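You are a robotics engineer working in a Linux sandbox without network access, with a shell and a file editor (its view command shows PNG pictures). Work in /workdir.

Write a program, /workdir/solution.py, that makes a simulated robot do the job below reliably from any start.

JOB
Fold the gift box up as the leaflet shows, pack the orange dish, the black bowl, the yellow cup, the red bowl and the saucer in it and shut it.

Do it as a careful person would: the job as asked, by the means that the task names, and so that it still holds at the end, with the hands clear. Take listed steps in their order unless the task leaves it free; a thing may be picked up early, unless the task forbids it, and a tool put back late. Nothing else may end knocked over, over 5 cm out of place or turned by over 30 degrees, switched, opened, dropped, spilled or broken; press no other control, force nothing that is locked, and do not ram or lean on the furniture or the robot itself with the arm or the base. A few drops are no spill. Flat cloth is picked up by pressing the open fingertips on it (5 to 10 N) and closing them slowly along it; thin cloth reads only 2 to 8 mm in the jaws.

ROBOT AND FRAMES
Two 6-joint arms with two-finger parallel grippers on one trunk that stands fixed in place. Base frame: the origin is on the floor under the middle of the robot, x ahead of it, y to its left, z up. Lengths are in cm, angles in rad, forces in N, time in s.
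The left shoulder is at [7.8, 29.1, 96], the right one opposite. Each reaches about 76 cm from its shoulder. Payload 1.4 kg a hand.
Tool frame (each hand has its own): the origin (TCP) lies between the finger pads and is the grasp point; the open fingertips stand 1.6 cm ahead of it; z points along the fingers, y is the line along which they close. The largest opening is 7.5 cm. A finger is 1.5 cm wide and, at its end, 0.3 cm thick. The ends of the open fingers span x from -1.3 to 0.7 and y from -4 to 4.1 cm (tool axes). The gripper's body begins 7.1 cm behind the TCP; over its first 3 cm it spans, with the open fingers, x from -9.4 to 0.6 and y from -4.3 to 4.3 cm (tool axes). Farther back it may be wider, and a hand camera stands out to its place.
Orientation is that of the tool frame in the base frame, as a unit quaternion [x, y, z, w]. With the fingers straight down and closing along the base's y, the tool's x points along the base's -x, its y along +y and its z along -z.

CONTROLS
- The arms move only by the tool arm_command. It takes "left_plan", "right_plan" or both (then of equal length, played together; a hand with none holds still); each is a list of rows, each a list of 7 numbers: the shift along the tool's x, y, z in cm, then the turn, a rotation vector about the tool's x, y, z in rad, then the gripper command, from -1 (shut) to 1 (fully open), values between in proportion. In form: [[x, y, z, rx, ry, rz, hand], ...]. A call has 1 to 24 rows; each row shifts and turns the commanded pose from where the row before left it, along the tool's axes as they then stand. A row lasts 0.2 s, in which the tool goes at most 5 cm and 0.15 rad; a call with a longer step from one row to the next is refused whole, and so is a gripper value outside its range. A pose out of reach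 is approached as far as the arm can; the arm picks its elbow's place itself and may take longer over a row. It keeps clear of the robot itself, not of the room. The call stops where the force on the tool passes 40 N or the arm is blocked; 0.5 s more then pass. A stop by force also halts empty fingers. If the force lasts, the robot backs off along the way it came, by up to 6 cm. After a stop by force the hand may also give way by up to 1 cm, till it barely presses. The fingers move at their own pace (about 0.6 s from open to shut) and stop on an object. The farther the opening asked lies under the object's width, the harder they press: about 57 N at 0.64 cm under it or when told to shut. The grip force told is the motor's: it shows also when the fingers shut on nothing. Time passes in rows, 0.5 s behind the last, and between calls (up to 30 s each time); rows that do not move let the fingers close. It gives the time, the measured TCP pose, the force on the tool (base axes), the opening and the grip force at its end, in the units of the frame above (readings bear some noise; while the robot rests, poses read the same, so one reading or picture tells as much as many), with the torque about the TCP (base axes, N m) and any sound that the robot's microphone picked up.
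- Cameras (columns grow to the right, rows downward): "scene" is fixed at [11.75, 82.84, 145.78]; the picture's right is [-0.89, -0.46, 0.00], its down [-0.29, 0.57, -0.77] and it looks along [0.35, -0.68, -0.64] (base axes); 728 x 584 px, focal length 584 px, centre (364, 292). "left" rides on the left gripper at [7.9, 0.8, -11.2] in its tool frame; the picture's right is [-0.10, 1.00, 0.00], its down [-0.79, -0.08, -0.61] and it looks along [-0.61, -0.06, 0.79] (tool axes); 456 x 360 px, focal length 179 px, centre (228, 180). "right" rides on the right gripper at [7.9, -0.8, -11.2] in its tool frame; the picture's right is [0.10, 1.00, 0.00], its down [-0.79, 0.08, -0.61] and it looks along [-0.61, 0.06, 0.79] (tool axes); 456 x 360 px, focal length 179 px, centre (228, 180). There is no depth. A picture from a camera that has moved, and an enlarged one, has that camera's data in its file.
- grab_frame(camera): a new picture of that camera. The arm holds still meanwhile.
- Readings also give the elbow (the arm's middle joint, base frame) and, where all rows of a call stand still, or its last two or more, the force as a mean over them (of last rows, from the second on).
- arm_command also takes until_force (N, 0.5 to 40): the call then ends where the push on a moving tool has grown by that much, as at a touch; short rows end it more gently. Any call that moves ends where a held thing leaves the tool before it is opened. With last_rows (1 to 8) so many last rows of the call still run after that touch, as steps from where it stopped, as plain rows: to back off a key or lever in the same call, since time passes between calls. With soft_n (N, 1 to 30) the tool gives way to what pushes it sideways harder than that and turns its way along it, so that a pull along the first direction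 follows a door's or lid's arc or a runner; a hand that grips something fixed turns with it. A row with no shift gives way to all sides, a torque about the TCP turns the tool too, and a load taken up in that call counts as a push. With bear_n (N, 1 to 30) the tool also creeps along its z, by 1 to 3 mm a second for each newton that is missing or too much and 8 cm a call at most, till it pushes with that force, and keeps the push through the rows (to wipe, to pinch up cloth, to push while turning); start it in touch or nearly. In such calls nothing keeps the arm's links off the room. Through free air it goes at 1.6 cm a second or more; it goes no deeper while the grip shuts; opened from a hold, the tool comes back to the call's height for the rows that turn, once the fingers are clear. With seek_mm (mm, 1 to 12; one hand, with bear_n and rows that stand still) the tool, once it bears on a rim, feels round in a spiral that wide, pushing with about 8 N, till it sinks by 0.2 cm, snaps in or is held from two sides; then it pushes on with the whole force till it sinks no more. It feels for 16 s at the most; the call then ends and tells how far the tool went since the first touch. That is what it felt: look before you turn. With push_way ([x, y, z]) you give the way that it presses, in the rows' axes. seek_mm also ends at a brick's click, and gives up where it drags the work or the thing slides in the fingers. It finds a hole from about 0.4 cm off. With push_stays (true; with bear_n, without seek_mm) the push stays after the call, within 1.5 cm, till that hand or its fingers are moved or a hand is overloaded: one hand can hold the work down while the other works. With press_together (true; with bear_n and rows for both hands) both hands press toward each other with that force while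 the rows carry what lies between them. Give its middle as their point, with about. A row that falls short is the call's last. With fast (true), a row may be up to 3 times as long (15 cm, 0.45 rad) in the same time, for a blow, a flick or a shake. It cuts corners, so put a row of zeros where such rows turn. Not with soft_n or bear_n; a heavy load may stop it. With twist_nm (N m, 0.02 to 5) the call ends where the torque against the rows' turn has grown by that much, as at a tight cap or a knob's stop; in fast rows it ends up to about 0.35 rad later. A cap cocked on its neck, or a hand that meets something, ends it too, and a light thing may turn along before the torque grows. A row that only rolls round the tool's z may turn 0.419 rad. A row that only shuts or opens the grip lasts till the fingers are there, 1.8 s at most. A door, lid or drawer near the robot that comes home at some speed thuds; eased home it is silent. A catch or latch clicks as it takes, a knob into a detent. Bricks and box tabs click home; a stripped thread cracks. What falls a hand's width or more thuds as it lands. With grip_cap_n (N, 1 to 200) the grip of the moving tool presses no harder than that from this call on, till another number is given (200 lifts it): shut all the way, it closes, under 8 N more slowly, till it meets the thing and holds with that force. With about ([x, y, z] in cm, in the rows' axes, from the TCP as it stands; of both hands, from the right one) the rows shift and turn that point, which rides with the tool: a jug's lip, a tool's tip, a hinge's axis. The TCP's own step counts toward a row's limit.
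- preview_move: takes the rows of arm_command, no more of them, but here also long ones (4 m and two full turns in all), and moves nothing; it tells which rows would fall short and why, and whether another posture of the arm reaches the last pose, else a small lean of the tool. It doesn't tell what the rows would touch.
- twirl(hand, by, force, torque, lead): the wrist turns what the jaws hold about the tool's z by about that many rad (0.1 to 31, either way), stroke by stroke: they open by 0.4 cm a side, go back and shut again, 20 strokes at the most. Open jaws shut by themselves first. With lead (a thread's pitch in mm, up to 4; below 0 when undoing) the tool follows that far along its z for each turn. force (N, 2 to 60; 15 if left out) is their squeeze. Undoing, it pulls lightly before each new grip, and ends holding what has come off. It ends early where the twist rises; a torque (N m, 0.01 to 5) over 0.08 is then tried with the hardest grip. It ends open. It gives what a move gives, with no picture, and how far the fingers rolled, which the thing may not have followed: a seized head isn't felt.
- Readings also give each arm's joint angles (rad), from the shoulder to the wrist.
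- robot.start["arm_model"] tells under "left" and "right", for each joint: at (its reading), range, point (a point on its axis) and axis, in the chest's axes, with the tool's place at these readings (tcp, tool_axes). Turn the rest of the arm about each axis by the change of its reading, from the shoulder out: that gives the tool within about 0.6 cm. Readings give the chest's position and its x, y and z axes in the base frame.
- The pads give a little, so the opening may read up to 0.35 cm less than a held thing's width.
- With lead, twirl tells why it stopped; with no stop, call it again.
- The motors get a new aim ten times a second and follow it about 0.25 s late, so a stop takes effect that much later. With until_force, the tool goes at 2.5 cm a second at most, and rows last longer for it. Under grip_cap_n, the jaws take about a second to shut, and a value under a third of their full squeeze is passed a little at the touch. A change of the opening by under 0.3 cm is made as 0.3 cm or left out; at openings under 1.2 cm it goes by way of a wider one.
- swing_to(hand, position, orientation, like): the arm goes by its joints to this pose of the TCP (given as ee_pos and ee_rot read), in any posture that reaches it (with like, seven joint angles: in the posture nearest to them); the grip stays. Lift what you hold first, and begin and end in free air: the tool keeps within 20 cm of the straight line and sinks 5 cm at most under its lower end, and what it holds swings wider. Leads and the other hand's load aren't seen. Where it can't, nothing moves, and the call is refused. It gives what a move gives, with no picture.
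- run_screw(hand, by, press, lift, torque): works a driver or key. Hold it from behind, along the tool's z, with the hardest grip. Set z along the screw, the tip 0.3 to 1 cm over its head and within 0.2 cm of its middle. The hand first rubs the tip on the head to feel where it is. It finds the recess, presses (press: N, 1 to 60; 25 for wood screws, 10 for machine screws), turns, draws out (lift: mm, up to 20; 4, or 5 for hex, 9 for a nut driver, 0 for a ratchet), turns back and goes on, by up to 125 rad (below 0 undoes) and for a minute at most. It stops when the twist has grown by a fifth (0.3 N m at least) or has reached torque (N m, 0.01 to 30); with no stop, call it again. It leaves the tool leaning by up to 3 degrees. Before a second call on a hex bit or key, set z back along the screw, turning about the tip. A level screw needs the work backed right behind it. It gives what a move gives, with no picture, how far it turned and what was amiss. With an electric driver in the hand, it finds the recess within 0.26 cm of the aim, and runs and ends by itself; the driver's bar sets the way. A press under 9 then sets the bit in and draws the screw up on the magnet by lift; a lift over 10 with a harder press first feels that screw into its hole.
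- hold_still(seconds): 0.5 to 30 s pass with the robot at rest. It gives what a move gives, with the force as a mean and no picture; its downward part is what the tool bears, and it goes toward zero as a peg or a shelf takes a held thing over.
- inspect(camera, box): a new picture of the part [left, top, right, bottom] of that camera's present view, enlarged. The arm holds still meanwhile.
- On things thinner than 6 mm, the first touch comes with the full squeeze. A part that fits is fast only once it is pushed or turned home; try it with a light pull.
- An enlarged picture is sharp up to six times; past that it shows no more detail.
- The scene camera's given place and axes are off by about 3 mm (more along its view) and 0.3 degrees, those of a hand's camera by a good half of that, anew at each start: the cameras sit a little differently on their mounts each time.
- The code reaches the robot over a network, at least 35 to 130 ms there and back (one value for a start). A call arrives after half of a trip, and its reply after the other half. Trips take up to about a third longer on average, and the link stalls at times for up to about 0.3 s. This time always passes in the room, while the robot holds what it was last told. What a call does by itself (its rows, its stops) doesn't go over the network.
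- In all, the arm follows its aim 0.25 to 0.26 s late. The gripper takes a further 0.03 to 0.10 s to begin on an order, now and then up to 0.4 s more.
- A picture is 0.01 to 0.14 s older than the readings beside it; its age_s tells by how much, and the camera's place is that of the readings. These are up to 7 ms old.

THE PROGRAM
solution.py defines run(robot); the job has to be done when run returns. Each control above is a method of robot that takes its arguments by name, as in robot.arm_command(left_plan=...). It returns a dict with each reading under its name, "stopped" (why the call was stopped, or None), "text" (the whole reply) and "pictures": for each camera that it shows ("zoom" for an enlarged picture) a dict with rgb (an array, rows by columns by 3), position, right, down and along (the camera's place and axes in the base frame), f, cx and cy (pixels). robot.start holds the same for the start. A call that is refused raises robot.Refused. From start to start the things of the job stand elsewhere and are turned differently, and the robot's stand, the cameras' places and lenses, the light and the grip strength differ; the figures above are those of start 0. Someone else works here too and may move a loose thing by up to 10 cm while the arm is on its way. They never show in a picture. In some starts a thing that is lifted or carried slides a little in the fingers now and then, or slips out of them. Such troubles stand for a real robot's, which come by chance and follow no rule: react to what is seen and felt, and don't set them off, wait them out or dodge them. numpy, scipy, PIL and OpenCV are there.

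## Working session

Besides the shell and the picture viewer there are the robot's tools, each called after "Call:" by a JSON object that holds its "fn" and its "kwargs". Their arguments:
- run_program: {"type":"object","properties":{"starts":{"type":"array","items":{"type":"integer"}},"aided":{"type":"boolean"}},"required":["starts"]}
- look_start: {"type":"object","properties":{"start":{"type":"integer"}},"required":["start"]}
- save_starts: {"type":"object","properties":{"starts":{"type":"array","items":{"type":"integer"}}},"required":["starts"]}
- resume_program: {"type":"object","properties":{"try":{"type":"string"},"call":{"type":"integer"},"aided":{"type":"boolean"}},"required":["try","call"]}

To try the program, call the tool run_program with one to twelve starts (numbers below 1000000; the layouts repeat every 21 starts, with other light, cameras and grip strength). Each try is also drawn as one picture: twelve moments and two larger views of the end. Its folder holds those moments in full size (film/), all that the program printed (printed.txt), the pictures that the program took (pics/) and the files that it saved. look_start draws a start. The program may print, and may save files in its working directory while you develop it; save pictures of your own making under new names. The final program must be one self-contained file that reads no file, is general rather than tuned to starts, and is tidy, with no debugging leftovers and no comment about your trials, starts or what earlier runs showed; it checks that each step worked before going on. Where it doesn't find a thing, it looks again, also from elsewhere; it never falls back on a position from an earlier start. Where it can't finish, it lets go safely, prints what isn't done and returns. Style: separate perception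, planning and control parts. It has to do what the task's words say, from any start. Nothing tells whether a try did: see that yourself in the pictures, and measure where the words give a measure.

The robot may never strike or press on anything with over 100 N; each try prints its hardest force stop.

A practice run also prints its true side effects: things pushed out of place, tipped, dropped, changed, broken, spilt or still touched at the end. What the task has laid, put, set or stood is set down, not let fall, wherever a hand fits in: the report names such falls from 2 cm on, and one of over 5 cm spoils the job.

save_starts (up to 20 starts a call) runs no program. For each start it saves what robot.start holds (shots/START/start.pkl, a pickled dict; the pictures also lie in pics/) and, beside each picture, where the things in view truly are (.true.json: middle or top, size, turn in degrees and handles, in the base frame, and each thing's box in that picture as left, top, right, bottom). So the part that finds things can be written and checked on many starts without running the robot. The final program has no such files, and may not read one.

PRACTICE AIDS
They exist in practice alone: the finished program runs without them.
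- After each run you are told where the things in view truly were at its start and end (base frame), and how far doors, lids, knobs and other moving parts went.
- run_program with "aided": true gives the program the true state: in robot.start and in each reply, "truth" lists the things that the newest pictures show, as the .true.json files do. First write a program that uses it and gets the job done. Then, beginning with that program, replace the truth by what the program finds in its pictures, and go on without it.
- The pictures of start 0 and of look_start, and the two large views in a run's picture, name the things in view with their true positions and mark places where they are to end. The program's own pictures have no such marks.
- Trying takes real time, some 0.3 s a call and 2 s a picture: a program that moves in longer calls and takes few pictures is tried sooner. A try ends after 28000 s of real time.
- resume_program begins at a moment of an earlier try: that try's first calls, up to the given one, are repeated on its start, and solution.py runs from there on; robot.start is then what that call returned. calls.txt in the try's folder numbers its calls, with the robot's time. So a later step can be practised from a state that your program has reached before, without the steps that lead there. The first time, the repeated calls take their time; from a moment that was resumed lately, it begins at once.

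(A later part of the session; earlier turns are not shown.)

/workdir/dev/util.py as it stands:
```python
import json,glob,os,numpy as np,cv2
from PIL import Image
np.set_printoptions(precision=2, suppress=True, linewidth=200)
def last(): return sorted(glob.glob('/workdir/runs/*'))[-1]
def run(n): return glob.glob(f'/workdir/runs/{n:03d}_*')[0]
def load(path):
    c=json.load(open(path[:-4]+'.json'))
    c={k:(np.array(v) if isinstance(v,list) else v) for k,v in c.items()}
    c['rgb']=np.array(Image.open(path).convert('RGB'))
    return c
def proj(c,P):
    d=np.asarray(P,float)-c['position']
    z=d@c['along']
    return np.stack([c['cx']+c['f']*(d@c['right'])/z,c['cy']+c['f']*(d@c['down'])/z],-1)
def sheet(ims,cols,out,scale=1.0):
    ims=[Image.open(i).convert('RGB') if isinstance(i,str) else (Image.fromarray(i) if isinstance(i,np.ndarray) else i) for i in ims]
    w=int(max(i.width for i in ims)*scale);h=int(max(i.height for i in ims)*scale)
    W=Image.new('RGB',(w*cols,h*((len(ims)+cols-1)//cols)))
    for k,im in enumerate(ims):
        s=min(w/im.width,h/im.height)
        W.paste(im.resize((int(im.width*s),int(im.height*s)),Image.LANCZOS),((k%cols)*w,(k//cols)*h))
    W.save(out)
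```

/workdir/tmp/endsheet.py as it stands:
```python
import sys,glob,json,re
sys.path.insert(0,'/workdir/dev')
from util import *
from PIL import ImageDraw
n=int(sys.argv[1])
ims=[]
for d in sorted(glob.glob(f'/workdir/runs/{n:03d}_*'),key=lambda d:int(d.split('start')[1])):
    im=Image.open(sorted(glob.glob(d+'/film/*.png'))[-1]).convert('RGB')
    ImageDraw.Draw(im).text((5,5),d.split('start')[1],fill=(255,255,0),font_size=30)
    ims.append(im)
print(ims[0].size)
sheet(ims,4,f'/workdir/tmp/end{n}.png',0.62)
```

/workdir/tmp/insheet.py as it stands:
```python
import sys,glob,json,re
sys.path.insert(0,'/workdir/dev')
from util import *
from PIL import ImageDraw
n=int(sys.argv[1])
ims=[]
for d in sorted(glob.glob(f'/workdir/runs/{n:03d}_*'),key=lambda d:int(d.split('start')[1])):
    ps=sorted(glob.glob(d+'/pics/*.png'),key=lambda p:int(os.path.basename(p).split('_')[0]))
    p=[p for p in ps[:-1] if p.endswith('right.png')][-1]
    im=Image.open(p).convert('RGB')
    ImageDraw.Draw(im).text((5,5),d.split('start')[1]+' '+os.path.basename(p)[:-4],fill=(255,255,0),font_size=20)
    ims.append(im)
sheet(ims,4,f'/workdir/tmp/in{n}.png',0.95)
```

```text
truly, parts that move: gift box left lid wing turns from 90 (shut) to 0 (open) degrees: 0 at the start, 0 to 172 on the way, 102.7 at the end; gift box left back ear turns from 90 (shut) to 0 (open) degrees: 0 at the start, -16.7 to 147.5 on the way, 85.9 at the end; gift box lid turns from 90 (shut) to 0 (open) degrees: 0 at the start, -1.1 to 11.9 on the way, -0.3 at the end; gift box back wall turns from 90 (shut) to 0 (open) degrees: -0 at the start, -7.2 to 37 on the way, 37 at the end; gift box lid flap turns from 90 (shut) to 0 (open) degrees: 0 at the start, 0 to 129.1 on the way, 75.9 at the end; gift box left side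 turns from 90 (shut) to 0 (open) degrees: -0 at the start, -0 to 143.8 on the way, 89.7 at the end; gift box left front ear turns from 90 (shut) to 0 (open) degrees: -0 at the start, -16.4 to 146.7 on the way, 89.6 at the end; gift box right lid wing turns from 90 (shut) to 0 (open) degrees: 0 at the start, 0 to 161.9 on the way, 95.8 at the end
draw the yellow cup: the yellow cup isn't in the hand
draw the yellow cup: the yellow cup can't be seen from close by
draw the yellow cup: the yellow cup isn't in the hand
draw the yellow cup: the yellow cup isn't in the hand
draw the yellow cup: the yellow cup isn't in the hand
the yellow cup can't be moved
the yellow cup can't be moved
the yellow cup can't be moved
the yellow cup can't be moved
the yellow cup can't be moved
the yellow cup can't be moved
Stopped, as the yellow cup can't be moved. Not done: pack the yellow cup, pack the red bowl, pack the saucer, shut the lid.

start 119: the program ran to its end; ended at 1456 s after 667 calls; force stops 2, the hardest at 40 N; side effects: none; picture: runs/092_start119/film.png
truly, at the start (base frame, cm): gift box middle [48.1, -16.6, 74.1], turned -16.0 degrees; orange dish middle [37.0, -42.9, 74.9], turned 39.0 degrees; gift box inside top [48.1, -16.4, 74.3], turned -16.0 degrees; black bowl middle [43.7, -51.9, 75.0], turned 136.0 degrees; yellow cup middle [45.1, -41.3, 75.1], turned -38.0 degrees; red bowl middle [59.2, 31.5, 75.0], turned -141.0 degrees; saucer middle [36.8, 18.1, 74.8], turned -75.0 degrees; gift box inner wall middle [43.5, -32.9, 74.1], turned to -0.0 degrees (shut 90.0, open 0.0); gift box wall top middle [44.3, -30.2, 74.1], turned to -0.0 degrees (shut 90.0, open 0.0); gift box left front ear middle [34.7, -24.5, 74.1], turned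 to -0.0 degrees (shut 90.0, open 0.0); gift box front wall middle [45.1, -27.4, 74.1], turned to -0.0 degrees (shut 90.0, open 0.0); gift box left back ear middle [40.7, -2.9, 74.1], turned to 0.0 degrees (shut 90.0, open 0.0); gift box left side middle [37.7, -13.7, 74.1], turned to -0.0 degrees (shut 90.0, open 0.0); gift box left lid wing middle [44.7, 7.5, 74.1], turned to 0.0 degrees (shut 90.0, open 0.0); gift box right front ear middle [55.4, -30.3, 74.1], turned to -0.0 degrees (shut 90.0, open 0.0); gift box back wall middle [51.1, -5.7, 74.1], turned to -0.0 degrees (shut 90.0, open 0.0)
truly, at the end (base frame, cm): gift box middle [37.4, -0.3, 74.1], turned -10.0 degrees; gift box inside top [37.4, -0.2, 74.3], turned -10.0 degrees; yellow cup middle [33.3, -3.4, 75.4], turned 7.0 degrees; red bowl middle [42.1, 4.0, 75.3], turned -67.0 degrees; saucer middle [38.4, 0.0, 75.1], turned 151.0 degrees; gift box wall top middle [35.9, -8.5, 79.3], turned to 85.5 degrees (shut 90.0, open 0.0); gift box left back ear middle [33.7, 8.8, 76.7], turned to 89.4 degrees (shut 90.0, open 0.0); gift box front wall middle [35.8, -8.9, 76.7], turned to 89.5 degrees (shut 90.0, open 0.0); gift box left front ear middle [30.8, -7.6, 76.7], turned to 89.6 degrees (shut 90.0, open 0.0); gift box inner wall middle [36.0, -8.2, 76.8], turned to 93.7 degrees (shut 90.0, open 0.0); gift box lid flap middle [36.1, -7.7, 77.2], turned to 87.3 degrees (shut 90.0, open 0.0); gift box back wall middle [39.0, 8.3, 76.7], turned to 87.5 degrees (shut 90.0, open 0.0)
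truly, parts that move: gift box inner wall turns from 90 (shut) to 0 (open) degrees: -0 at the start, -0.1 to 100.1 on the way, 93.7 at the end; gift box wall top turns from 90 (shut) to 0 (open) degrees: -0 at the start, -0.1 to 92.7 on the way, 85.5 at the end; gift box left front ear turns from 90 (shut) to 0 (open) degrees: -0 at the start, -23 to 147.1 on the way, 89.6 at the end; gift box front wall turns from 90 (shut) to 0 (open) degrees: -0 at the start, -0.3 to 90.5 on the way, 89.5 at the end; gift box left back ear turns from 90 (shut) to 0 (open) degrees: 0 at the start, -23.2 to 146.7 on the way, 89.4 at the end; gift box left side turns from 90 (shut) to 0 (open) degrees: -0 at the start, -0 to 146.4 on the way, 89.6 at the end; gift box left lid wing turns from 90 (shut) to 0 (open) degrees: 0 at the start, 0 to 166.3 on the way, 98.1 at the end; gift box right front ear turns from 90 (shut) to 0 (open) degrees: -0 at the start, -14.1 to 145.9 on the way, 89.6 at the end
bend the near side: stopped in row 3 (right hand): the force on the tool passed its limit at 40 N (the readings are from after the stop); the commanded pose is now the measured one
bend the near wing: stopped in row 3 (left hand): the force on the tool passed its limit at 40 N (the readings are from after the stop); the commanded pose is now the measured one
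The box is folded, packed and shut.

start 120: the program ran to its end; ended at 1589 s after 689 calls; force stops 1, the hardest at 40 N; side effects: none; picture: runs/092_start120/film.png
truly, at the start (base frame, cm): gift box middle [49.4, -4.7, 74.1], turned 7.0 degrees; orange dish middle [45.8, -30.5, 74.9], turned -124.0 degrees; gift box inside top [49.4, -4.5, 74.3], turned 7.0 degrees; black bowl middle [72.3, -35.3, 75.0], turned 88.0 degrees; yellow cup middle [44.6, -38.6, 75.1], turned -158.0 degrees; red bowl middle [54.9, 39.7, 75.0], turned -21.0 degrees; saucer middle [42.3, 36.7, 74.8], turned -15.0 degrees; gift box left lid wing middle [37.0, 16.1, 74.1], turned to 0.0 degrees (shut 90.0, open 0.0); gift box left back ear middle [37.4, 5.0, 74.1], turned to 0.0 degrees (shut 90.0, open 0.0); gift box lid middle [46.6, 17.0, 74.1], turned to 0.0 degrees (shut 90.0, open 0.0); gift box back wall middle [48.0, 6.4, 74.1], turned to -0.0 degrees (shut 90.0, open 0.0); gift box left side middle [38.8, -6.1, 74.1], turned to -0.0 degrees (shut 90.0, open 0.0); gift box lid flap middle [45.3, 27.2, 74.1], turned to 0.0 degrees (shut 90.0, open 0.0); gift box right lid wing middle [56.2, 18.6, 74.1], turned to 0.0 degrees (shut 90.0, open 0.0); gift box right back ear middle [58.6, 7.7, 74.1], turned to 0.0 degrees (shut 90.0, open 0.0); gift box left front ear middle [40.2, -17.2, 74.1], turned to -0.0 degrees (shut 90.0, open 0.0)
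truly, at the end (base frame, cm): gift box middle [47.5, -0.9, 74.1], turned 1.0 degrees; orange dish middle [50.8, -4.4, 75.2], turned -1.0 degrees; gift box inside top [47.5, -0.7, 74.3], turned 1.0 degrees; black bowl middle [43.5, -4.9, 75.3], turned 138.0 degrees; yellow cup middle [43.3, 3.8, 75.4], turned 141.0 degrees; red bowl middle [50.6, 4.6, 75.3], turned 95.0 degrees; saucer middle [47.0, 0.2, 75.1], turned -179.0 degrees
truly, parts that move: gift box left lid wing turns from 90 (shut) to 0 (open) degrees: 0 at the start, 0 to 167.6 on the way, 98.9 at the end; gift box left back ear turns from 90 (shut) to 0 (open) degrees: 0 at the start, -29.2 to 146.6 on the way, 90.6 at the end; gift box lid turns from 90 (shut) to 0 (open) degrees: 0 at the start, -1.2 to 92.6 on the way, 92.6 at the end; gift box back wall turns from 90 (shut) to 0 (open) degrees: -0 at the start, -1.3 to 90.5 on the way, 90.5 at the end; gift box left side turns from 90 (shut) to 0 (open) degrees: -0 at the start, -0 to 148.7 on the way, 89.6 at the end; gift box lid flap turns from 90 (shut) to 0 (open) degrees: 0 at the start, 0 to 131.4 on the way, 87.2 at the end; gift box right lid wing turns from 90 (shut) to 0 (open) degrees: 0 at the start, 0 to 165.7 on the way, 98.2 at the end; gift box right back ear turns from 90 (shut) to 0 (open) degrees: 0 at the start, -23.2 to 146 on the way, 85.5 at the end
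park the saucer: the saucer can't be seen from close by
park the saucer: the saucer isn't where it was
bend the near wing: stopped in row 2 (left hand): the force on the tool passed its limit at 40 N (the readings are from after the stop); the commanded pose is now the measured one
The box is folded, packed and shut.

start 121: the program ran to its end; ended at 1402 s after 597 calls; force stops 0; side effects: none; picture: runs/092_start121/film.png
truly, at the start (base frame, cm): gift box middle [41.8, -14.6, 74.1], turned -4.0 degrees; orange dish middle [28.5, -40.2, 74.9], turned -94.0 degrees; gift box inside top [41.8, -14.5, 74.3], turned -4.0 degrees; black bowl middle [37.1, -46.5, 75.0], turned -145.0 degrees; yellow cup middle [53.4, -38.6, 75.1], turned 91.0 degrees; red bowl middle [23.5, 6.7, 75.0], turned -155.0 degrees; saucer middle [53.0, 27.8, 74.8], turned 16.0 degrees; gift box left front ear middle [30.5, -25.2, 74.1], turned to -0.0 degrees (shut 90.0, open 0.0); gift box left back ear middle [31.8, -2.8, 74.1], turned to 0.0 degrees (shut 90.0, open 0.0); gift box left lid wing middle [33.5, 8.2, 74.1], turned to 0.0 degrees (shut 90.0, open 0.0); gift box front wall middle [41.1, -25.9, 74.1], turned to -0.0 degrees (shut 90.0, open 0.0); gift box left side middle [31.1, -14.0, 74.1], turned to -0.0 degrees (shut 90.0, open 0.0); gift box wall top middle [41.0, -28.7, 74.1], turned to -0.0 degrees (shut 90.0, open 0.0); gift box inner wall middle [40.8, -31.6, 74.1], turned to -0.0 degrees (shut 90.0, open 0.0); gift box back wall middle [42.5, -3.4, 74.1], turned to -0.0 degrees (shut 90.0, open 0.0); gift box lid middle [43.2, 7.2, 74.1], turned to 0.0 degrees (shut 90.0, open 0.0)
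truly, at the end (base frame, cm): gift box middle [37.5, -4.0, 74.1], turned 1.0 degrees; orange dish middle [34.2, -0.6, 75.2], turned 178.0 degrees; gift box inside top [37.5, -3.8, 74.3], turned 1.0 degrees; black bowl middle [33.9, -9.1, 75.3], turned -97.0 degrees; yellow cup middle [41.9, -8.6, 75.4], turned 121.0 degrees; red bowl middle [41.7, 0.4, 75.3], turned -141.0 degrees; saucer middle [38.0, -4.5, 75.1], turned -57.0 degrees; gift box wall top middle [37.6, -12.3, 79.3], turned to 90.2 degrees (shut 90.0, open 0.0); gift box left front ear middle [32.4, -12.4, 76.7], turned to 89.6 degrees (shut 90.0, open 0.0); gift box front wall middle [37.6, -12.7, 76.7], turned to 89.4 degrees (shut 90.0, open 0.0); gift box inner wall middle [37.6, -11.9, 76.7], turned to 89.0 degrees (shut 90.0, open 0.0); gift box lid flap middle [37.6, -11.5, 77.3], turned to 87.8 degrees (shut 90.0, open 0.0)
truly, parts that move: gift box left front ear turns from 90 (shut) to 0 (open) degrees: -0 at the start, -15.3 to 147.3 on the way, 89.6 at the end; gift box left back ear turns from 90 (shut) to 0 (open) degrees: 0 at the start, -15.8 to 147 on the way, 89.8 at the end; gift box left lid wing turns from 90 (shut) to 0 (open) degrees: 0 at the start, 0 to 170.2 on the way, 100.8 at the end; gift box front wall turns from 90 (shut) to 0 (open) degrees: -0 at the start, -0.3 to 90.5 on the way, 89.4 at the end; gift box left side turns from 90 (shut) to 0 (open) degrees: -0 at the start, -0 to 143.5 on the way, 89.6 at the end; gift box wall top turns from 90 (shut) to 0 (open) degrees: -0 at the start, -0 to 103.5 on the way, 90.2 at the end; gift box inner wall turns from 90 (shut) to 0 (open) degrees: -0 at the start, -1.2 to 109 on the way, 89 at the end; gift box back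 wall turns from 90 (shut) to 0 (open) degrees: -0 at the start, -4.6 to 90.5 on the way, 90.5 at the end
The box is folded, packed and shut.

start 129: the program ran to its end; ended at 1573 s after 676 calls; force stops 0; side effects: none; picture: runs/092_start129/film.png
truly, at the start (base frame, cm): gift box middle [51.2, -5.4, 74.1], turned 6.0 degrees; orange dish middle [52.8, -40.8, 74.9], turned -31.0 degrees; gift box inside top [51.1, -5.3, 74.3], turned 6.0 degrees; black bowl middle [50.3, -32.0, 75.0], turned -169.0 degrees; yellow cup middle [30.9, -13.8, 75.1], turned 87.0 degrees; red bowl middle [32.6, 15.7, 75.0], turned 92.0 degrees; saucer middle [62.0, 33.7, 74.8], turned 16.0 degrees; gift box left lid wing middle [39.4, 15.8, 74.1], turned to 0.0 degrees (shut 90.0, open 0.0); gift box left back ear middle [39.4, 4.7, 74.1], turned to 0.0 degrees (shut 90.0, open 0.0); gift box lid middle [49.0, 16.4, 74.1], turned to 0.0 degrees (shut 90.0, open 0.0); gift box back wall middle [50.1, 5.7, 74.1], turned to -0.0 degrees (shut 90.0, open 0.0); gift box left side middle [40.5, -6.5, 74.1], turned to -0.0 degrees (shut 90.0, open 0.0); gift box lid flap middle [48.0, 26.6, 74.1], turned to 0.0 degrees (shut 90.0, open 0.0); gift box right lid wing middle [58.6, 17.7, 74.1], turned to 0.0 degrees (shut 90.0, open 0.0); gift box right back ear middle [60.7, 6.7, 74.1], turned to 0.0 degrees (shut 90.0, open 0.0); gift box left front ear middle [41.6, -17.7, 74.1], turned to -0.0 degrees (shut 90.0, open 0.0)
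truly, at the end (base frame, cm): gift box middle [43.8, 1.4, 74.1], turned -3.0 degrees; orange dish middle [39.7, 6.0, 75.2], turned -134.0 degrees; gift box inside top [43.8, 1.6, 74.3], turned -3.0 degrees; black bowl middle [47.1, -2.8, 75.3], turned -34.0 degrees; gift box left back ear middle [38.9, 10.0, 76.7], turned to 89.4 degrees (shut 90.0, open 0.0); gift box back wall middle [44.2, 10.2, 76.7], turned to 87.5 degrees (shut 90.0, open 0.0)
truly, parts that move: gift box left lid wing turns from 90 (shut) to 0 (open) degrees: 0 at the start, 0 to 162.8 on the way, 95.9 at the end; gift box left back ear turns from 90 (shut) to 0 (open) degrees: 0 at the start, -14.4 to 147.1 on the way, 89.4 at the end; gift box lid turns from 90 (shut) to 0 (open) degrees: 0 at the start, -1.2 to 92.5 on the way, 92.5 at the end; gift box back wall turns from 90 (shut) to 0 (open) degrees: -0 at the start, -0.6 to 87.5 on the way, 87.5 at the end; gift box left side turns from 90 (shut) to 0 (open) degrees: -0 at the start, -0 to 143 on the way, 89.6 at the end; gift box lid flap turns from 90 (shut) to 0 (open) degrees: 0 at the start, 0 to 127.3 on the way, 87.2 at the end; gift box right lid wing turns from 90 (shut) to 0 (open) degrees: 0 at the start, 0 to 155.9 on the way, 92.1 at the end; gift box right back ear turns from 90 (shut) to 0 (open) degrees: 0 at the start, -11.8 to 146.7 on the way, 85.5 at the end
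The box is folded, packed and shut.

start 132: the program ran to its end; ended at 1580 s after 697 calls; force stops 1, the hardest at 40 N; side effects: none; picture: runs/092_start132/film.png
truly, at the start (base frame, cm): gift box middle [49.6, -12.3, 74.1], turned 6.0 degrees; orange dish middle [48.2, -51.4, 74.9], turned 179.0 degrees; gift box inside top [49.6, -12.2, 74.3], turned 6.0 degrees; black bowl middle [56.9, -45.1, 75.0], turned 69.0 degrees; yellow cup middle [36.5, -35.9, 75.1], turned 105.0 degrees; red bowl middle [28.5, 8.3, 75.0], turned -114.0 degrees; saucer middle [48.0, 30.5, 74.8], turned 84.0 degrees; gift box lid flap middle [46.2, 19.6, 74.1], turned to 0.0 degrees (shut 90.0, open 0.0); gift box left lid wing middle [37.6, 8.8, 74.1], turned to 0.0 degrees (shut 90.0, open 0.0); gift box lid middle [47.3, 9.5, 74.1], turned to 0.0 degrees (shut 90.0, open 0.0); gift box left front ear middle [40.2, -24.7, 74.1], turned to -0.0 degrees (shut 90.0, open 0.0); gift box right lid wing middle [56.9, 10.8, 74.1], turned to 0.0 degrees (shut 90.0, open 0.0)
truly, at the end (base frame, cm): gift box middle [42.6, 0.6, 74.1], turned 0.0 degrees; orange dish middle [38.6, 5.0, 75.2], turned 104.0 degrees; gift box inside top [42.6, 0.8, 74.3], turned 0.0 degrees; black bowl middle [46.0, -3.6, 75.3], turned 146.0 degrees; yellow cup middle [38.9, -3.2, 75.4], turned 150.0 degrees; red bowl middle [46.1, 5.4, 75.3], turned 82.0 degrees; saucer middle [42.6, 0.0, 75.1], turned -36.0 degrees; gift box left back ear middle [37.3, 9.0, 76.7], turned to 89.4 degrees (shut 90.0, open 0.0); gift box back wall middle [42.6, 9.4, 76.7], turned to 87.6 degrees (shut 90.0, open 0.0); gift box left front ear middle [37.4, -7.7, 76.7], turned to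 89.6 degrees (shut 90.0, open 0.0); gift box wall top middle [42.6, -7.7, 79.3], turned to 85.1 degrees (shut 90.0, open 0.0)
truly, parts that move: gift box lid flap turns from 90 (shut) to 0 (open) degrees: 0 at the start, 0 to 127.1 on the way, 86.6 at the end; gift box left lid wing turns from 90 (shut) to 0 (open) degrees: 0 at the start, 0 to 166.6 on the way, 98.2 at the end; gift box lid turns from 90 (shut) to 0 (open) degrees: 0 at the start, -1.3 to 93.2 on the way, 93.2 at the end; gift box left front ear turns from 90 (shut) to 0 (open) degrees: -0 at the start, -6.7 to 147.1 on the way, 89.6 at the end; gift box right lid wing turns from 90 (shut) to 0 (open) degrees: 0 at the start, 0 to 164 on the way, 97.1 at the end; gift box inner wall turns from 90 (shut) to 0 (open) degrees: -0 at the start, -0.1 to 106.1 on the way, 94.1 at the end; gift box wall top turns from 90 (shut) to 0 (open) degrees: -0 at the start, -0 to 94.5 on the way, 85.1 at the end; gift box front wall turns from 90 (shut) to 0 (open) degrees: -0 at the start, -0.2 to 90.5 on the way, 89.5 at the end
flatten the near side: stopped in row 22 (left hand): the force on the tool passed its limit at 40 N (the readings are from after the stop); the commanded pose is now the measured one
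The box is folded, packed and shut.
```

```bash
cd /workdir && cp -r src src_bak13 && ls src runs | tail -40 && python3 tmp/endsheet.py 92 && python3 tmp/insheet.py 92
```

```text
089_start54
089_start55
089_start56
089_start57
089_start59
089_start60
090_start100
090_start101
090_start102
090_start103
090_start104
090_start105
090_start106
090_start107
090_start108
090_start109
090_start110
090_start111
092_start112
092_start113
092_start114
092_start115
092_start116
092_start117
092_start118
092_start119
092_start120
092_start121
092_start129
092_start132

src:
a_head.py
b_models.py
c_see.py
c_see2.py
d_plan.py
d_plan2.py
e_control.py
f_job.py
(640, 400)
```

```bash
cd /workdir && cat src/f_job.py
```

```text
# ======================================================================================
# Control: moving about and looking
# ======================================================================================

class Motion:
    """Moves that all tasks are made of."""

    def __init__(self, robot):
        self.rig, self.room = Rig(robot), Room()
        self.planner, self.arms, self.belief = Planner(self.room), self.rig.arms, self.rig.belief

    @property
    def box(self):
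        return self.belief.box

    def balls(self, hand):
        return arm_balls(hand, self.arms[hand].posture(), self.arms[hand].opening)

    def clearance(self, hand, opening, held=None):
        shapes = [self.box] + [box for box, _ in self.belief.open_guesses()]
        return self.planner.clearance(hand, opening, shapes, self.balls(OTHER[hand]), held)

    def travel(self, hand, goal, held=None):
        """Takes a hand through free air to a goal; the jaws stay as they are if they hold a dish."""
        route = self.planner.route(hand, self.arms[hand].posture(), nearest_posture(hand, goal.tcp, goal.rot),
                                   self.clearance(hand, goal.opening, held))
        self.rig.move({hand: [step.but(opening=None if held else goal.opening) for step in route]},
                      16 if held else 22, free=True)

    def rest(self, hand):
        goal = Goal(vec(27, 44 * HANDS[hand], TABLE + 24), DOWN, TIP, FULL_OPENING)
        if np.linalg.norm(self.arms[hand].point() - goal.point) > 5:
            self.travel(hand, goal)

    def lift(self, hand, height, opening=0.0):
        """Takes the load off a hand, opens it slowly and raises it."""
        arm = self.arms[hand]
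        goal = unloaded(arm.goal).but(point=arm.point(arm.goal.at))
        path = [goal] + [goal.but(opening=part * opening) for part in (0.5, 0.7, 0.85, 1, 1) if opening]
        self.insist(hand, path + [path[-1].but(height * UP)], 10, free=True)

    def insist(self, hand, path, speed, against=None, **options):
        """Follows a path under load, while a hand that holds the box takes up half of the sideways push.

        Jaws that close round a turning panel may be taken for a lost grip; the other hand, which
        that stop unloads, then presses anew, and the path goes on.
        """
        arm, pressing = self.arms[hand], self.arms[OTHER[hand]].goal
        for stops in itertools.count():
            goals = {hand: path}
            if against:
                goals[OTHER[hand]] = [against.but(force=against.force - goal.force * vec(0.5, 0.5, 0)) for goal in path]
            try:
                if stops and pressing.force.any():
                    self.rig.move({OTHER[hand]: [pressing]}, 5)
                return self.rig.move(goals, speed, **options)
            except Setback as setback:
                if "left the tool" not in str(setback) or stops == 4:
                    raise
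            misses = [np.linalg.norm(arm.point(goal.at) - goal.point) for goal in path]
            path = path[min(int(np.argmin(misses)) + 1, len(path) - 1):]

    def pursue(self, hand, path, ways, offset=NO_FORCE, against=None):
        """Follows a path at an offset that grows, never upward, till the tool is at the end along some base axes.

        Returns the offset.
        """
        arm, end = self.arms[hand], path[-1]
        for _ in range(3):
            self.insist(hand, [goal.but(offset) for goal in path], 5, against, dwell=1, grip_cap_n=200)
            before, path = offset, [end]
            offset = np.clip(offset + (end.point - arm.point(end.at)) * ways, -3.5, (3.5, 3.5, 0))
            if np.linalg.norm(offset - before) < 0.5:
                break
        return offset

    def land(self, hand, goal):
        """Brings a hand down on a spot, anew if friction in its joints has put it aside, and then loads it."""
        arm, offset = self.arms[hand], np.zeros(3)
        for _ in range(3):
            self.rig.settle(hand, unloaded(goal).but(offset + UP), 0.2, 8)
            lightly = goal.but(offset, force=0.2 * goal.force, moment=0.2 * goal.moment)
            self.insist(hand, [unloaded(lightly), lightly], 4, dwell=1)
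            miss = (arm.point(goal.at) - goal.point) * vec(1, 1, 0)
            if np.linalg.norm(miss) < 0.35:
                break
            offset -= 0.8 * miss
        self.insist(hand, [goal.but(offset)], 4, dwell=1)

    def clench(self, hand, goal):
        """Shuts the jaws with their full squeeze; they may stall where they were in touch before."""
        arm = self.arms[hand]
        for _ in range(3):
            self.insist(hand, [goal.but(opening=0.0)], 4, dwell=4, grip_cap_n=200)
            if arm.squeeze > 35:
                break
            self.insist(hand, [goal.but(opening=arm.opening + 1.4)], 4, dwell=3)

    def wait(self, seconds):
        self.rig.call("hold_still", seconds=seconds)

    def let_go_of_all(self):
        """Frees both hands from whatever they touch, the less loaded one first."""
        for arm in sorted(self.arms.values(), key=lambda arm: arm.goal.force[2], reverse=True):
            for back, up in ((4, 4), (0, 6), (2, 0)):
                here = Goal(arm.point(), arm.pose()[1])
                if here.point[2] > TABLE + 22:
                    break
                try:
                    openings = np.minimum(arm.opening + vec(0.2, 0.5, 0.8, 1.2, 1.6), FULL_OPENING)
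                    path = [here] + [here.but(opening=opening) for opening in openings] + [here.backed(back)]
                    self.insist(arm.hand, path + [path[-1].but(up * UP)], 6, free=True)
                    break
                except Setback as setback:
                    print(f"backing off: {setback}")


class Looking(Motion):
    """Keeps the beliefs about the box, the room and the dishes up to date."""

    SIGHTS = [(48, -38), (48, 38), (30, -25), (30, 25), (64, -25), (64, 25), (35, -52), (35, 52), (45, -5), (45, 5)]

    def picture(self, camera):
        return self.rig.scene_close_up(self.box.point((0, 6, 0)), 30) if camera == "scene" else self.rig.view(camera)

    def look(self, hand):
        """Takes pictures, with the hand's own camera first, until one shows the box and nothing unexpected.

        Returns those taken, if any showed the box.
        """
        views, seen = [], False
        for camera in (hand, "scene", OTHER[hand]):
            views.append(self.picture(camera))
            rumours = len(self.belief.rumours)
            seen |= self.belief.update(views[-1])
            if seen and len(self.belief.rumours) == rumours:
                break
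        if seen:
            return views
        for view in views:
            if self.belief.find_again(view):
                self.belief.update(self.picture(hand))
                return views
        return None

    def go_to_see(self, hand, target, bearing=0.0):
        """Takes a hand to where its camera sees a point; returns whether there is such a place."""
        self.rest(OTHER[hand])
        goal = self.planner.lookout(hand, target, bearing, self.clearance(hand, FULL_OPENING))
        if goal:
            self.travel(hand, goal)
        return goal is not None

    def review(self, hand, names, guesses=()):
        """Looks, from elsewhere if need be, until the box's place and some of its creases are known.

        Of guesses at a chain of creases, the front wall or the lid tells which is right.
        """
        def known():
            return seen and not set(names) & (set(self.belief.unsure()) | self.belief.unseen)

        if guesses:
            names = {"front wall", "lid"} & set(guesses[0][1])
        self.belief.changed(names, guesses)
        seen = self.look(hand)
        if seen and not known():
            self.belief.update(self.picture("scene"))
        for hand, bearing in itertools.product((hand, OTHER[hand]), (0, 45 * DEG, -45 * DEG)):
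            if known():
                break
            target = np.mean([self.box.hinge(name)[0] for name in names] + [self.box.point((0, 0, 0))], 0)
            if self.go_to_see(hand, target, bearing):
                seen = self.look(hand) or seen
        self.belief.guesses = []
        if not seen:
            raise Setback("the box isn't as expected")

    def survey(self):
        """Finds the box, the table and the leaflet, from the first pictures and, where they don't do, from others."""
        views = [self.rig.view(camera, self.rig.robot.start["pictures"][camera]) for camera in ("scene", *HANDS)]
        views = self.belief.take_in(views, False)
        for hand, aside in itertools.product(HANDS, (8, -8, 0)):
            if len(views) >= 2:
                break
            goal = Goal(vec(28, (22 + aside) * HANDS[hand], TABLE + 27), DOWN, TIP, self.arms[hand].grip)
            self.rig.move({hand: [goal]}, 15, free=True)
            views += self.belief.take_in([self.rig.view("scene"), self.rig.view(hand)], bool(views))
        self.room.survey(views, self.box)
        if self.room.outline is None:
            raise Failed("the box isn't to be seen")
        self.room.note(self.room.sightings(views, DISHES), 0.62)

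    def lost_dishes(self):
        return [name for name in DISHES if name not in self.room.dishes and name not in self.belief.contents]

    def seek_dishes(self):
        """Looks in the box and all over the table for the dishes whose places aren't known, less choosy as it goes."""
        sights, best = [self.box.place[:2]] * self.belief.locked + self.SIGHTS, {}
        for count, (bearing, (x, y)) in enumerate(itertools.product((0, 45 * DEG, -45 * DEG), sights)):
            hand = "left" if y > 0 else "right"
            if self.lost_dishes() and self.go_to_see(hand, vec(x, y, TABLE), bearing):
                views = [self.rig.view(hand), self.rig.view("scene")]
                self.belief.update(views[0])
                best = {name: max(sighting, best.get(name, sighting))
                        for name, sighting in self.room.sightings(views, self.lost_dishes()).items()}
                self.room.note(best, max(0.3, 0.75 - 0.04 * count))
        for name in self.lost_dishes():
            raise Failed(f"the {name} isn't to be seen")

    def confirm(self, hand, planned, names=(), held=False):
        """Looks once more before the hand sets to work: things may have been moved while it was on its way."""
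        dishes, views = dict(self.room.dishes), self.look(hand)
        if not views:
            if held:
                return
            raise Setback("the box isn't as expected")
        if (np.linalg.norm((self.box.place - planned.place) * vec(1, 1, 12)) > 2.5
                or any(abs(self.box.fold(name) - planned.fold(name)) > 12 * DEG for name in names)):
            raise Changed("the box isn't as planned")
        near = [name for name in dishes if np.linalg.norm(dishes[name] - self.box.point((0, 6, 0))) < 35]
        self.room.note(self.room.sightings(views[:1], near), 0.68)
        for name in near:
            if np.linalg.norm(self.room.dishes[name] - dishes[name]) > 4:
                raise Changed(f"the {name} isn't where it was")
        if not held and sum(self.box.angles[name] for name in LID) < SQUARE:
            self.check_contents(views[0])

    def check_contents(self, view):
        """Notes where the packed dishes are, as they may have pushed each other aside."""
        before, contents = self.box, self.belief.contents
        kinds = colour_kinds(view) if contents else None
        for name in contents:
            score, centre = self.room.sighting(view, kinds, DISHES[name], before.point(CARD * UP), (9, 9))
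            spot = vec(*before.local(vec(*centre))[:2], CARD)
            if score > 0.2 and np.abs(spot).max() < 7.5:
                contents[name] = spot
        for name in self.box.in_lids_way():
            if name not in before.in_lids_way() or np.linalg.norm(contents[name] - before.contents[name]) > 1:
                raise Changed(f"the {name} has got into the lid's way")


# ======================================================================================
# Control: folding
# ======================================================================================

class Folding(Looking):
    """One method for each kind of task on the box."""

    def get_ready(self, task, height):
        """Brings the hands into place for a task; returns the working hand and its style."""
        planned, hand, style = self.box, task.way.hand, task.way.style
        if task.holder:
            holder, above = OTHER[hand], task.holding.ready(task.holding.goals(planned, task.holder.style)[0], 5)
            if not balls_gap(arm_balls(holder, nearest_posture(holder, above.tcp, above.rot)), self.balls(hand)) > 7:
                self.rest(hand)
            self.travel(holder, above)
            self.confirm(holder, planned)
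            self.hold(task.holding, task.holder)
        else:
            self.rest(OTHER[hand])
        self.travel(hand, task.ready(task.goals(self.box, style)[0], height))
        self.confirm(hand, planned, {task.name} & set(PANELS), bool(task.holder))
        return hand, style

    def hold(self, holding, way):
        goal = holding.goals(self.box, way.style)[0]
        self.rig.settle(way.hand, holding.ready(goal, holding.hover), 0.4)
        self.insist(way.hand, [unloaded(goal)] * 3 + [goal], 5, grip_cap_n=200)
        if isinstance(holding, Steady) and self.arms[way.hand].opening < 0.4:
            raise Setback("the jaws have missed the front wall")

    def expect(self, name, angle, spread, slide):
        """A panel has been let go at about an angle, and the box may have slid."""
        self.belief.expect(name, angle, spread)
        self.belief.loosen_place(slide)

    def drag(self, task):
        hand, _ = self.get_ready(task, 5)
        self.hold(task, task.way)
        holds = {way.hand: (holding, way.style)
                 for holding, way in ((task, task.way), (task.holding, task.holder)) if way}
        boxes = [self.box.placed(*place) for place in path_between(self.box.place, task.path[-1])]
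        paths = {}
        for each, (holding, style) in holds.items():
            goals = [holding.goals(box, style)[0] for box in boxes]
            pull = TABLE_FRICTION * holding.press * unit((goals[-1].point - self.arms[each].point()) * vec(1, 1, 0))
            paths[each] = [goal.but(force=goal.force + pull) for goal in goals]
        try:
            self.rig.move(paths, 7, dwell=1)
            misses = {each: (path[-1].point - self.arms[each].point()) * vec(1, 1, 0) for each, path in paths.items()}
            self.rig.move({each: [paths[each][-1].but(miss)] for each, miss in misses.items()}, 7, dwell=1)
        finally:
            self.belief.slid(min(boxes, key=lambda box: np.linalg.norm(
                task.goals(box, task.way.style)[0].point - self.arms[hand].point())).place)
        for each, (holding, _) in holds.items():
            self.lift(each, 8, holding.opening)
< truncated lines 299-459 >
...style, *stage) for stage in ((3.0, 1.9, 3), (2.0, 2.15, 4), (1.0, 2.4, 4))]
        self.insist(hand, path, 4, holder, dwell=2, grip_cap_n=200)
        short = np.clip((arm.point(path[-1].at) - path[-1].point)[2], 0.0, 1.0)
        self.insist(hand, [path[-1].but(-1.5 * short * UP)], 4, holder, dwell=2)
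        path = [task.pinch(box, style, 1.0 - short, width, 0) for width in (2.0, 1.5, 1.0) for _ in range(3)]
        self.insist(hand, path, 4, holder)
        self.clench(hand, path[-1])
        high = task.pinch(box, style, 2.8, 1.0, 0)
        for squeeze in (8, 12, 18, None):
            here = unloaded(arm.goal).but(point=arm.point(arm.goal.at))
            path = [here] + [here.but(opening=opening) for opening in steps(0.6, 2.2, 0.4)]
            self.insist(hand, path + [high.but(opening=2.2)], 5, holder, dwell=1, grip_cap_n=200)
            if self.belief.locked or not squeeze:
                break
            low = task.pinch(box, style, 0.9, 1.0, squeeze + 2).but(opening=0.0)
            self.insist(hand, [high.but(opening=0.0)], 4, holder, dwell=8, grip_cap_n=squeeze)
            self.insist(hand, [high.but(opening=0.0, force=low.force / 2), low], 3, holder, dwell=3)
        self.insist(hand, [high.but(6 * UP, opening=2.6)], 7, holder)

    def seat(self, task):
        hand, style = self.get_ready(task, 4)
        goal = task.goals(self.box, style)[0]
        self.rig.settle(hand, unloaded(goal).but(UP), 0.2)
        self.insist(hand, [goal.but(force=-press * UP) for press in (4, 8, 12, 16, 20, 25) for _ in range(3)], 4)
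        self.lift(hand, 6)
        if self.belief.locked:
            self.belief.expect_angles(task.outcome(self.box), dict.fromkeys(FRONT[1:], 0.5 * DEG))
        self.review_result(hand, task)

    def lift_lid(self, task):
        hand, style = self.get_ready(task, 6)
        box, first = self.box, self.box.fold("back wall")
        astride = task.goal(box, style, first, 2.4)
        self.rig.move({hand: [astride.backed(4.5)]}, 8, free=True)
        self.rig.settle(hand, astride, 0.3, 8)
        self.insist(hand, [astride.but(opening=1.0), astride.but(opening=0.0)], 5, dwell=4, grip_cap_n=16)
        self.insist(hand, [task.goal(box, style, angle) for angle in steps(first, task.peak, 4 * DEG)], 7)
        self.wait(4)
        rest = 13 * DEG
        box = box.folded("back wall", rest)
        path = [unloaded(task.goal(box, style, angle)) for angle in steps(task.peak, rest, 5 * DEG)]
        path += [task.goal(box, style, rest, opening) for opening in (0.6, 1.2, 2.4)]
        self.insist(hand, path + [path[-1].backed(6)], 8)
        self.lift(OTHER[hand], 8, task.holding.opening)
        self.belief.loosen("flap", 5 * DEG)
        self.review_result(hand, task)

    def sweep(self, task, box, first, last, speed=8):
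        path = [task.goal(box, task.way.style, angle) for angle in steps(first, last, 3 * DEG)]
        self.insist(task.way.hand, path, speed)

    def push_lid(self, task):
        hand, style = self.get_ready(task, 5)
        box = self.box
        self.rig.settle(hand, unloaded(task.goals(box, style)[0]), 0.4, 8)
        self.sweep(task, box, task.rest(box), task.peak)
        self.wait(4)
        path = [unloaded(task.goal(box, style, angle)) for angle in steps(task.peak, 44 * DEG, 4 * DEG)]
        self.insist(hand, path + [path[-1].backed(6)], 8)
        self.lift(OTHER[hand], 8, task.holding.opening)
        self.review_result(hand, task, 6)

    def shut(self, task):
        hand, style = self.get_ready(task, 5)
        box, other, horn = self.box, OTHER[hand], task.holding

        def lean(first, last, slack, press):
            return [horn.leaning(box, task.holder.style, angle, slack, press) for angle in steps(first, last, 6 * DEG)]

        def bear(angle, press):
            """Returns whether the lid has come down to the angle."""
            goal = task.goal(box, style, angle)
            self.insist(hand, [goal.but(force=-press * UP)], 4, dwell=2)
            return self.arms[hand].point()[2] < goal.point[2] + 0.1

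        self.rig.settle(hand, unloaded(task.goals(box, style)[0]), 0.4, 8)
        self.sweep(task, box, task.rest(box), task.UPRIGHT)
        loose = [horn.leaning(box, task.holder.style, angle, horn.snug(horn.WIDE) + 0.35 - horn.snug(angle))
                 for angle in (0, 0, 0, *steps(0, horn.WIDE, 6 * DEG))]
        self.insist(other, loose + lean(horn.WIDE, horn.WIDE, 0, 3), 5)
        self.sweep(task, box, task.UPRIGHT, task.LANDED, 6)
        bear(task.LANDED, 2)
        self.insist(other, lean(horn.WIDE, horn.STEEP, 0.1, 2), 3, dwell=1)
        for angle in steps(task.LANDED, task.GUIDED, 4.5 * DEG):
            bear(angle, 3)
        guided = any(bear(task.GUIDED, press) for press in (4, 6, 8, 10, 12))
        if not guided:
            self.lift(hand, 15)
        path = lean(horn.STEEP, 45 * DEG, 0.4, 0)
        self.insist(other, path + [path[-1].backed(2), path[-1].backed(9)], 5)
        if guided:
            for press in (5, 9):
                bear(task.peak, press)
            self.wait(4)
            self.lift(hand, 15)
        self.wait(8)
        self.review_result(hand, task)

    def press_lid(self, task):
        hand, style = self.get_ready(task, 6)
        goal = task.goals(self.box, style)[0]
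        self.insist(hand, [unloaded(goal), goal], 4, dwell=2)
        self.wait(8)
        self.lift(hand, 15)
        self.wait(8)
        self.review_result(hand, task)


# ======================================================================================
# Control: the dishes
# ======================================================================================

class Packing(Looking):
    GRIP, PAD_GIVE = 20.0, 0.15

    def spot_dish(self, hand, name, around, half, least=0.2):
        """Where the hand's camera sees a dish on the level of a point near it; None if it doesn't."""
        view = self.rig.view(hand)
        score, centre = self.room.sighting(view, colour_kinds(view), DISHES[name], around, (half, half))
        return vec(*centre) if score > least + 0.02 * half else None

    def take(self, task):
        """Grips a dish, after feeling the table beside it; returns the goal at which it does."""
        name, hand, (_, heading, *grip) = task.name, task.taken.hand, task.taken.style
        arm, planned, heading = self.arms[hand], self.room.dishes[name], heading + self.box.yaw
        taking = task.taking(self.box, planned)
        self.rest(OTHER[hand])
        self.travel(hand, taking.goal(planned, heading, *grip).backed(6))
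        centre = self.spot_dish(hand, name, planned, 13)
        if centre is None:
            del self.room.dishes[name]
            raise Changed(f"the {name} isn't where it was")
        self.room.dishes[name] = centre
        if np.linalg.norm(centre - planned) > 3:
            raise Changed(f"the {name} isn't where it was")
        goal = taking.goal(centre, heading, *grip)
        self.rig.settle(hand, goal.backed(3), 0.2, 8)
        centre = self.spot_dish(hand, name, centre, 2)
        if centre is None:
            raise Setback(f"the {name} can't be seen from close by")
        goal = taking.goal(centre, heading, *grip)
        touch = goal.but((TABLE - lowest_tip(goal.tcp, goal.rot, goal.opening)) * UP, force=-4 * UP)
        self.insist(hand, [goal.backed(2), goal, touch], 4, dwell=1)
        centre[2] = lowest_tip(*arm.pose(), arm.opening)
        felt = self.spot_dish(hand, name, centre + self.PAD_GIVE * UP, 1.5, taking.IN_SIGHT)
        if felt is not None:
            centre[:2] += (felt - centre)[:2] * taking.trust(grip[0])
        goal = taking.goal(centre, heading, *grip)
        self.insist(hand, [goal], 4, dwell=1)
        for dwell in (6, 3, 3, 3):
            self.insist(hand, [goal.but(opening=0.0)], 4, dwell=dwell, grip_cap_n=self.GRIP)
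            if arm.squeeze > self.GRIP / 2:
                break
        return goal

    def holds(self, task):
        arm = self.arms[task.way.hand]
        return arm.squeeze > 3 and max(0.12, task.width - 0.9) < arm.opening < task.width + 0.5

    def set_down(self, hand, goal):
        """Lowers a held dish till it bears on what is under it, and opens the jaws slowly."""
        arm, holding = self.arms[hand], goal.but(opening=None)
        self.rig.settle(hand, holding.but(3 * UP), 0.2, 8)
        self.insist(hand, [holding.but(UP), holding, holding.but(force=-3.5 * UP)], 3, dwell=1)
        down = holding.but(point=arm.point(goal.at), force=-UP)
        path = [down.but(opening=opening) for opening in steps(arm.opening, goal.opening, 0.4) for _ in range(2)]
        self.insist(hand, path, 4, dwell=2)
        self.insist(hand, [unloaded(path[-1]).but(height * UP) for height in (0, 2.5, 7)], 5, free=True)

    def bring(self, task, taken):
        """Takes a dish from the goal at which it was gripped to the task's spot."""
        hand, name, style = task.way.hand, task.name, task.way.style
        arm = self.arms[hand]

        def check_grip():
            if not self.holds(task):
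                raise Setback(f"the {name} isn't in the hand")

        check_grip()
        self.rig.move({hand: [taken.but(7 * UP, opening=None)]}, 8, free=True)
        check_grip()
        self.travel(hand, task.goals(self.box, style)[1], name)
        check_grip()
        if isinstance(task, Pack):
            view = self.rig.view(hand)
            view.hide(arm.point(TIP - UP) + (DISHES[name].points - UP) * 1.3, 0.3)
            if not (self.belief.update(view, 0.55) or self.belief.update(self.picture("scene"))):
                raise Setback("the box isn't as expected")
        self.set_down(hand, task.goals(self.box, style)[0])

    def transfer(self, task):
        """Moves a dish, or puts it back if it can't be brought to its spot; then looks where it stands."""
        hand, name, taken = task.way.hand, task.name, self.take(task)
        try:
            self.bring(task, taken)
        except Setback:
            if self.holds(task):
                self.rig.move({hand: [unloaded(self.arms[hand].goal).but(5 * UP, opening=None)]}, 8, free=True)
                self.travel(hand, taken.but(7 * UP), name)
                self.set_down(hand, taken)
            raise
        finally:
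            del self.room.dishes[name]
        centre = self.spot_dish(hand, name, self.box.point(task.way.style[0]), 3)
        if centre is not None:
            self.room.dishes[name] = centre

    def nudge(self, task):
        hand, style = task.way.hand, task.way.style
        self.rest(OTHER[hand])
        self.travel(hand, task.goals(self.box, style)[-1])
        self.confirm(hand, self.box)
        within, drawn, _ = task.goals(self.box, style)
        self.rig.settle(hand, within.but(2 * UP), 0.2, 8)
        self.insist(hand, [within, within, drawn], 3, dwell=1)
        back = 0.5 * unit(within.point - drawn.point)
        self.insist(hand, [drawn.but(back + height * UP) for height in (0, 7)], 5, free=True)
        self.belief.contents[task.name] = task.spot
        self.belief.loosen_place(0.3)
        self.confirm(hand, self.box)

    def count_packed(self):
        """A dish that is seen to lie in the box is packed."""
        for name, centre in list(self.room.dishes.items()):
            spot = self.box.local(centre)
            if self.belief.locked and np.abs(spot[:2]).max() < 7.5:
                self.belief.contents[name] = vec(*spot[:2], CARD)
                del self.room.dishes[name]


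# ======================================================================================
# The job
# ======================================================================================

class Job(Folding, Packing):
    SKILLS = {Drag: Folding.drag, Slide: Folding.drag, Prise: Folding.prise, Bend: Folding.bend,
              Flatten: Folding.flatten, Swing: Folding.swing, Raise: Folding.raise_front, Break: Folding.break_top,
              Tuck: Folding.tuck, Pinch: Folding.pinch_again, Seat: Folding.seat, Lift: Folding.lift_lid,
              Push: Folding.push_lid, Shut: Folding.shut, Press: Folding.press_lid,
              Park: Packing.transfer, Draw: Packing.transfer, Pack: Packing.transfer, Nudge: Packing.nudge}
    SETBACKS = 6

    def __init__(self, robot):
        super().__init__(robot)
        self.doubts = None      # after a setback, the creases that may have changed
        self.guesses = []       # and the shapes that they may have made

    def carry_out(self, task):
        """Makes one attempt at a task."""
        if self.planner.attempts[str(task)] >= task.tries:
            raise Failed(f"no attempt to {task} has worked")
        try:
            self.SKILLS[type(task)](self, task)
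        except Changed as change:
            print(f"{task}: {change}")
            self.let_go_of_all()
        except MISHAPS as setback:
            print(f"{task}: {setback}")
            self.doubts = [name for name in task.touched if not (self.belief.locked and name in FRONT)]
            self.guesses = task.guesses(self.box, 10)[::-1]
        finally:
            self.planner.note(task)

    def take_stock(self):
        self.let_go_of_all()
        self.belief.loosen_place(1.5)
        for name in self.doubts:
            self.belief.loosen(name, 15 * DEG)
        nearest = min(HANDS, key=lambda hand: np.linalg.norm(self.arms[hand].point() - self.box.point(UP)))
        self.review(nearest, self.doubts, self.guesses)
        self.doubts, self.guesses = None, []

    def step(self):
        """Does the next task; returns whether there was one."""
        if self.doubts is not None:
            self.take_stock()
        self.seek_dishes()
        self.count_packed()
        task = self.planner.plan(self.box)
        if task:
            self.carry_out(task)
        else:
            for hand in HANDS:
                self.rest(hand)
        return task is not None

    def work(self):
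        setbacks = 0
        while True:
            try:
                if not self.step():
                    return
                setbacks = 0
            except MISHAPS as setback:
                print(setback)
                setbacks += 1
                self.doubts = list(self.doubts or []) if setbacks < 3 else [
                    name for name in NAMES[1:] if not (self.belief.locked and name in FRONT)]
                if setbacks == self.SETBACKS:
                    raise

    def give_up(self, reason):
        self.let_go_of_all()
        for hand in HANDS:
            with contextlib.suppress(*MISHAPS):
                self.rest(hand)
        left = dict.fromkeys(str(task) for task, _ in self.planner.remaining(self.box))
        print(f"Stopped, as {reason}. Not done: {', '.join(left) or 'clear the hands'}.")


def run(robot):
    job = Job(robot)
    try:
        job.survey()
        job.work()
        print("The box is folded, packed and shut.")
    except (Failed, *MISHAPS) as reason:
        job.give_up(reason)
```

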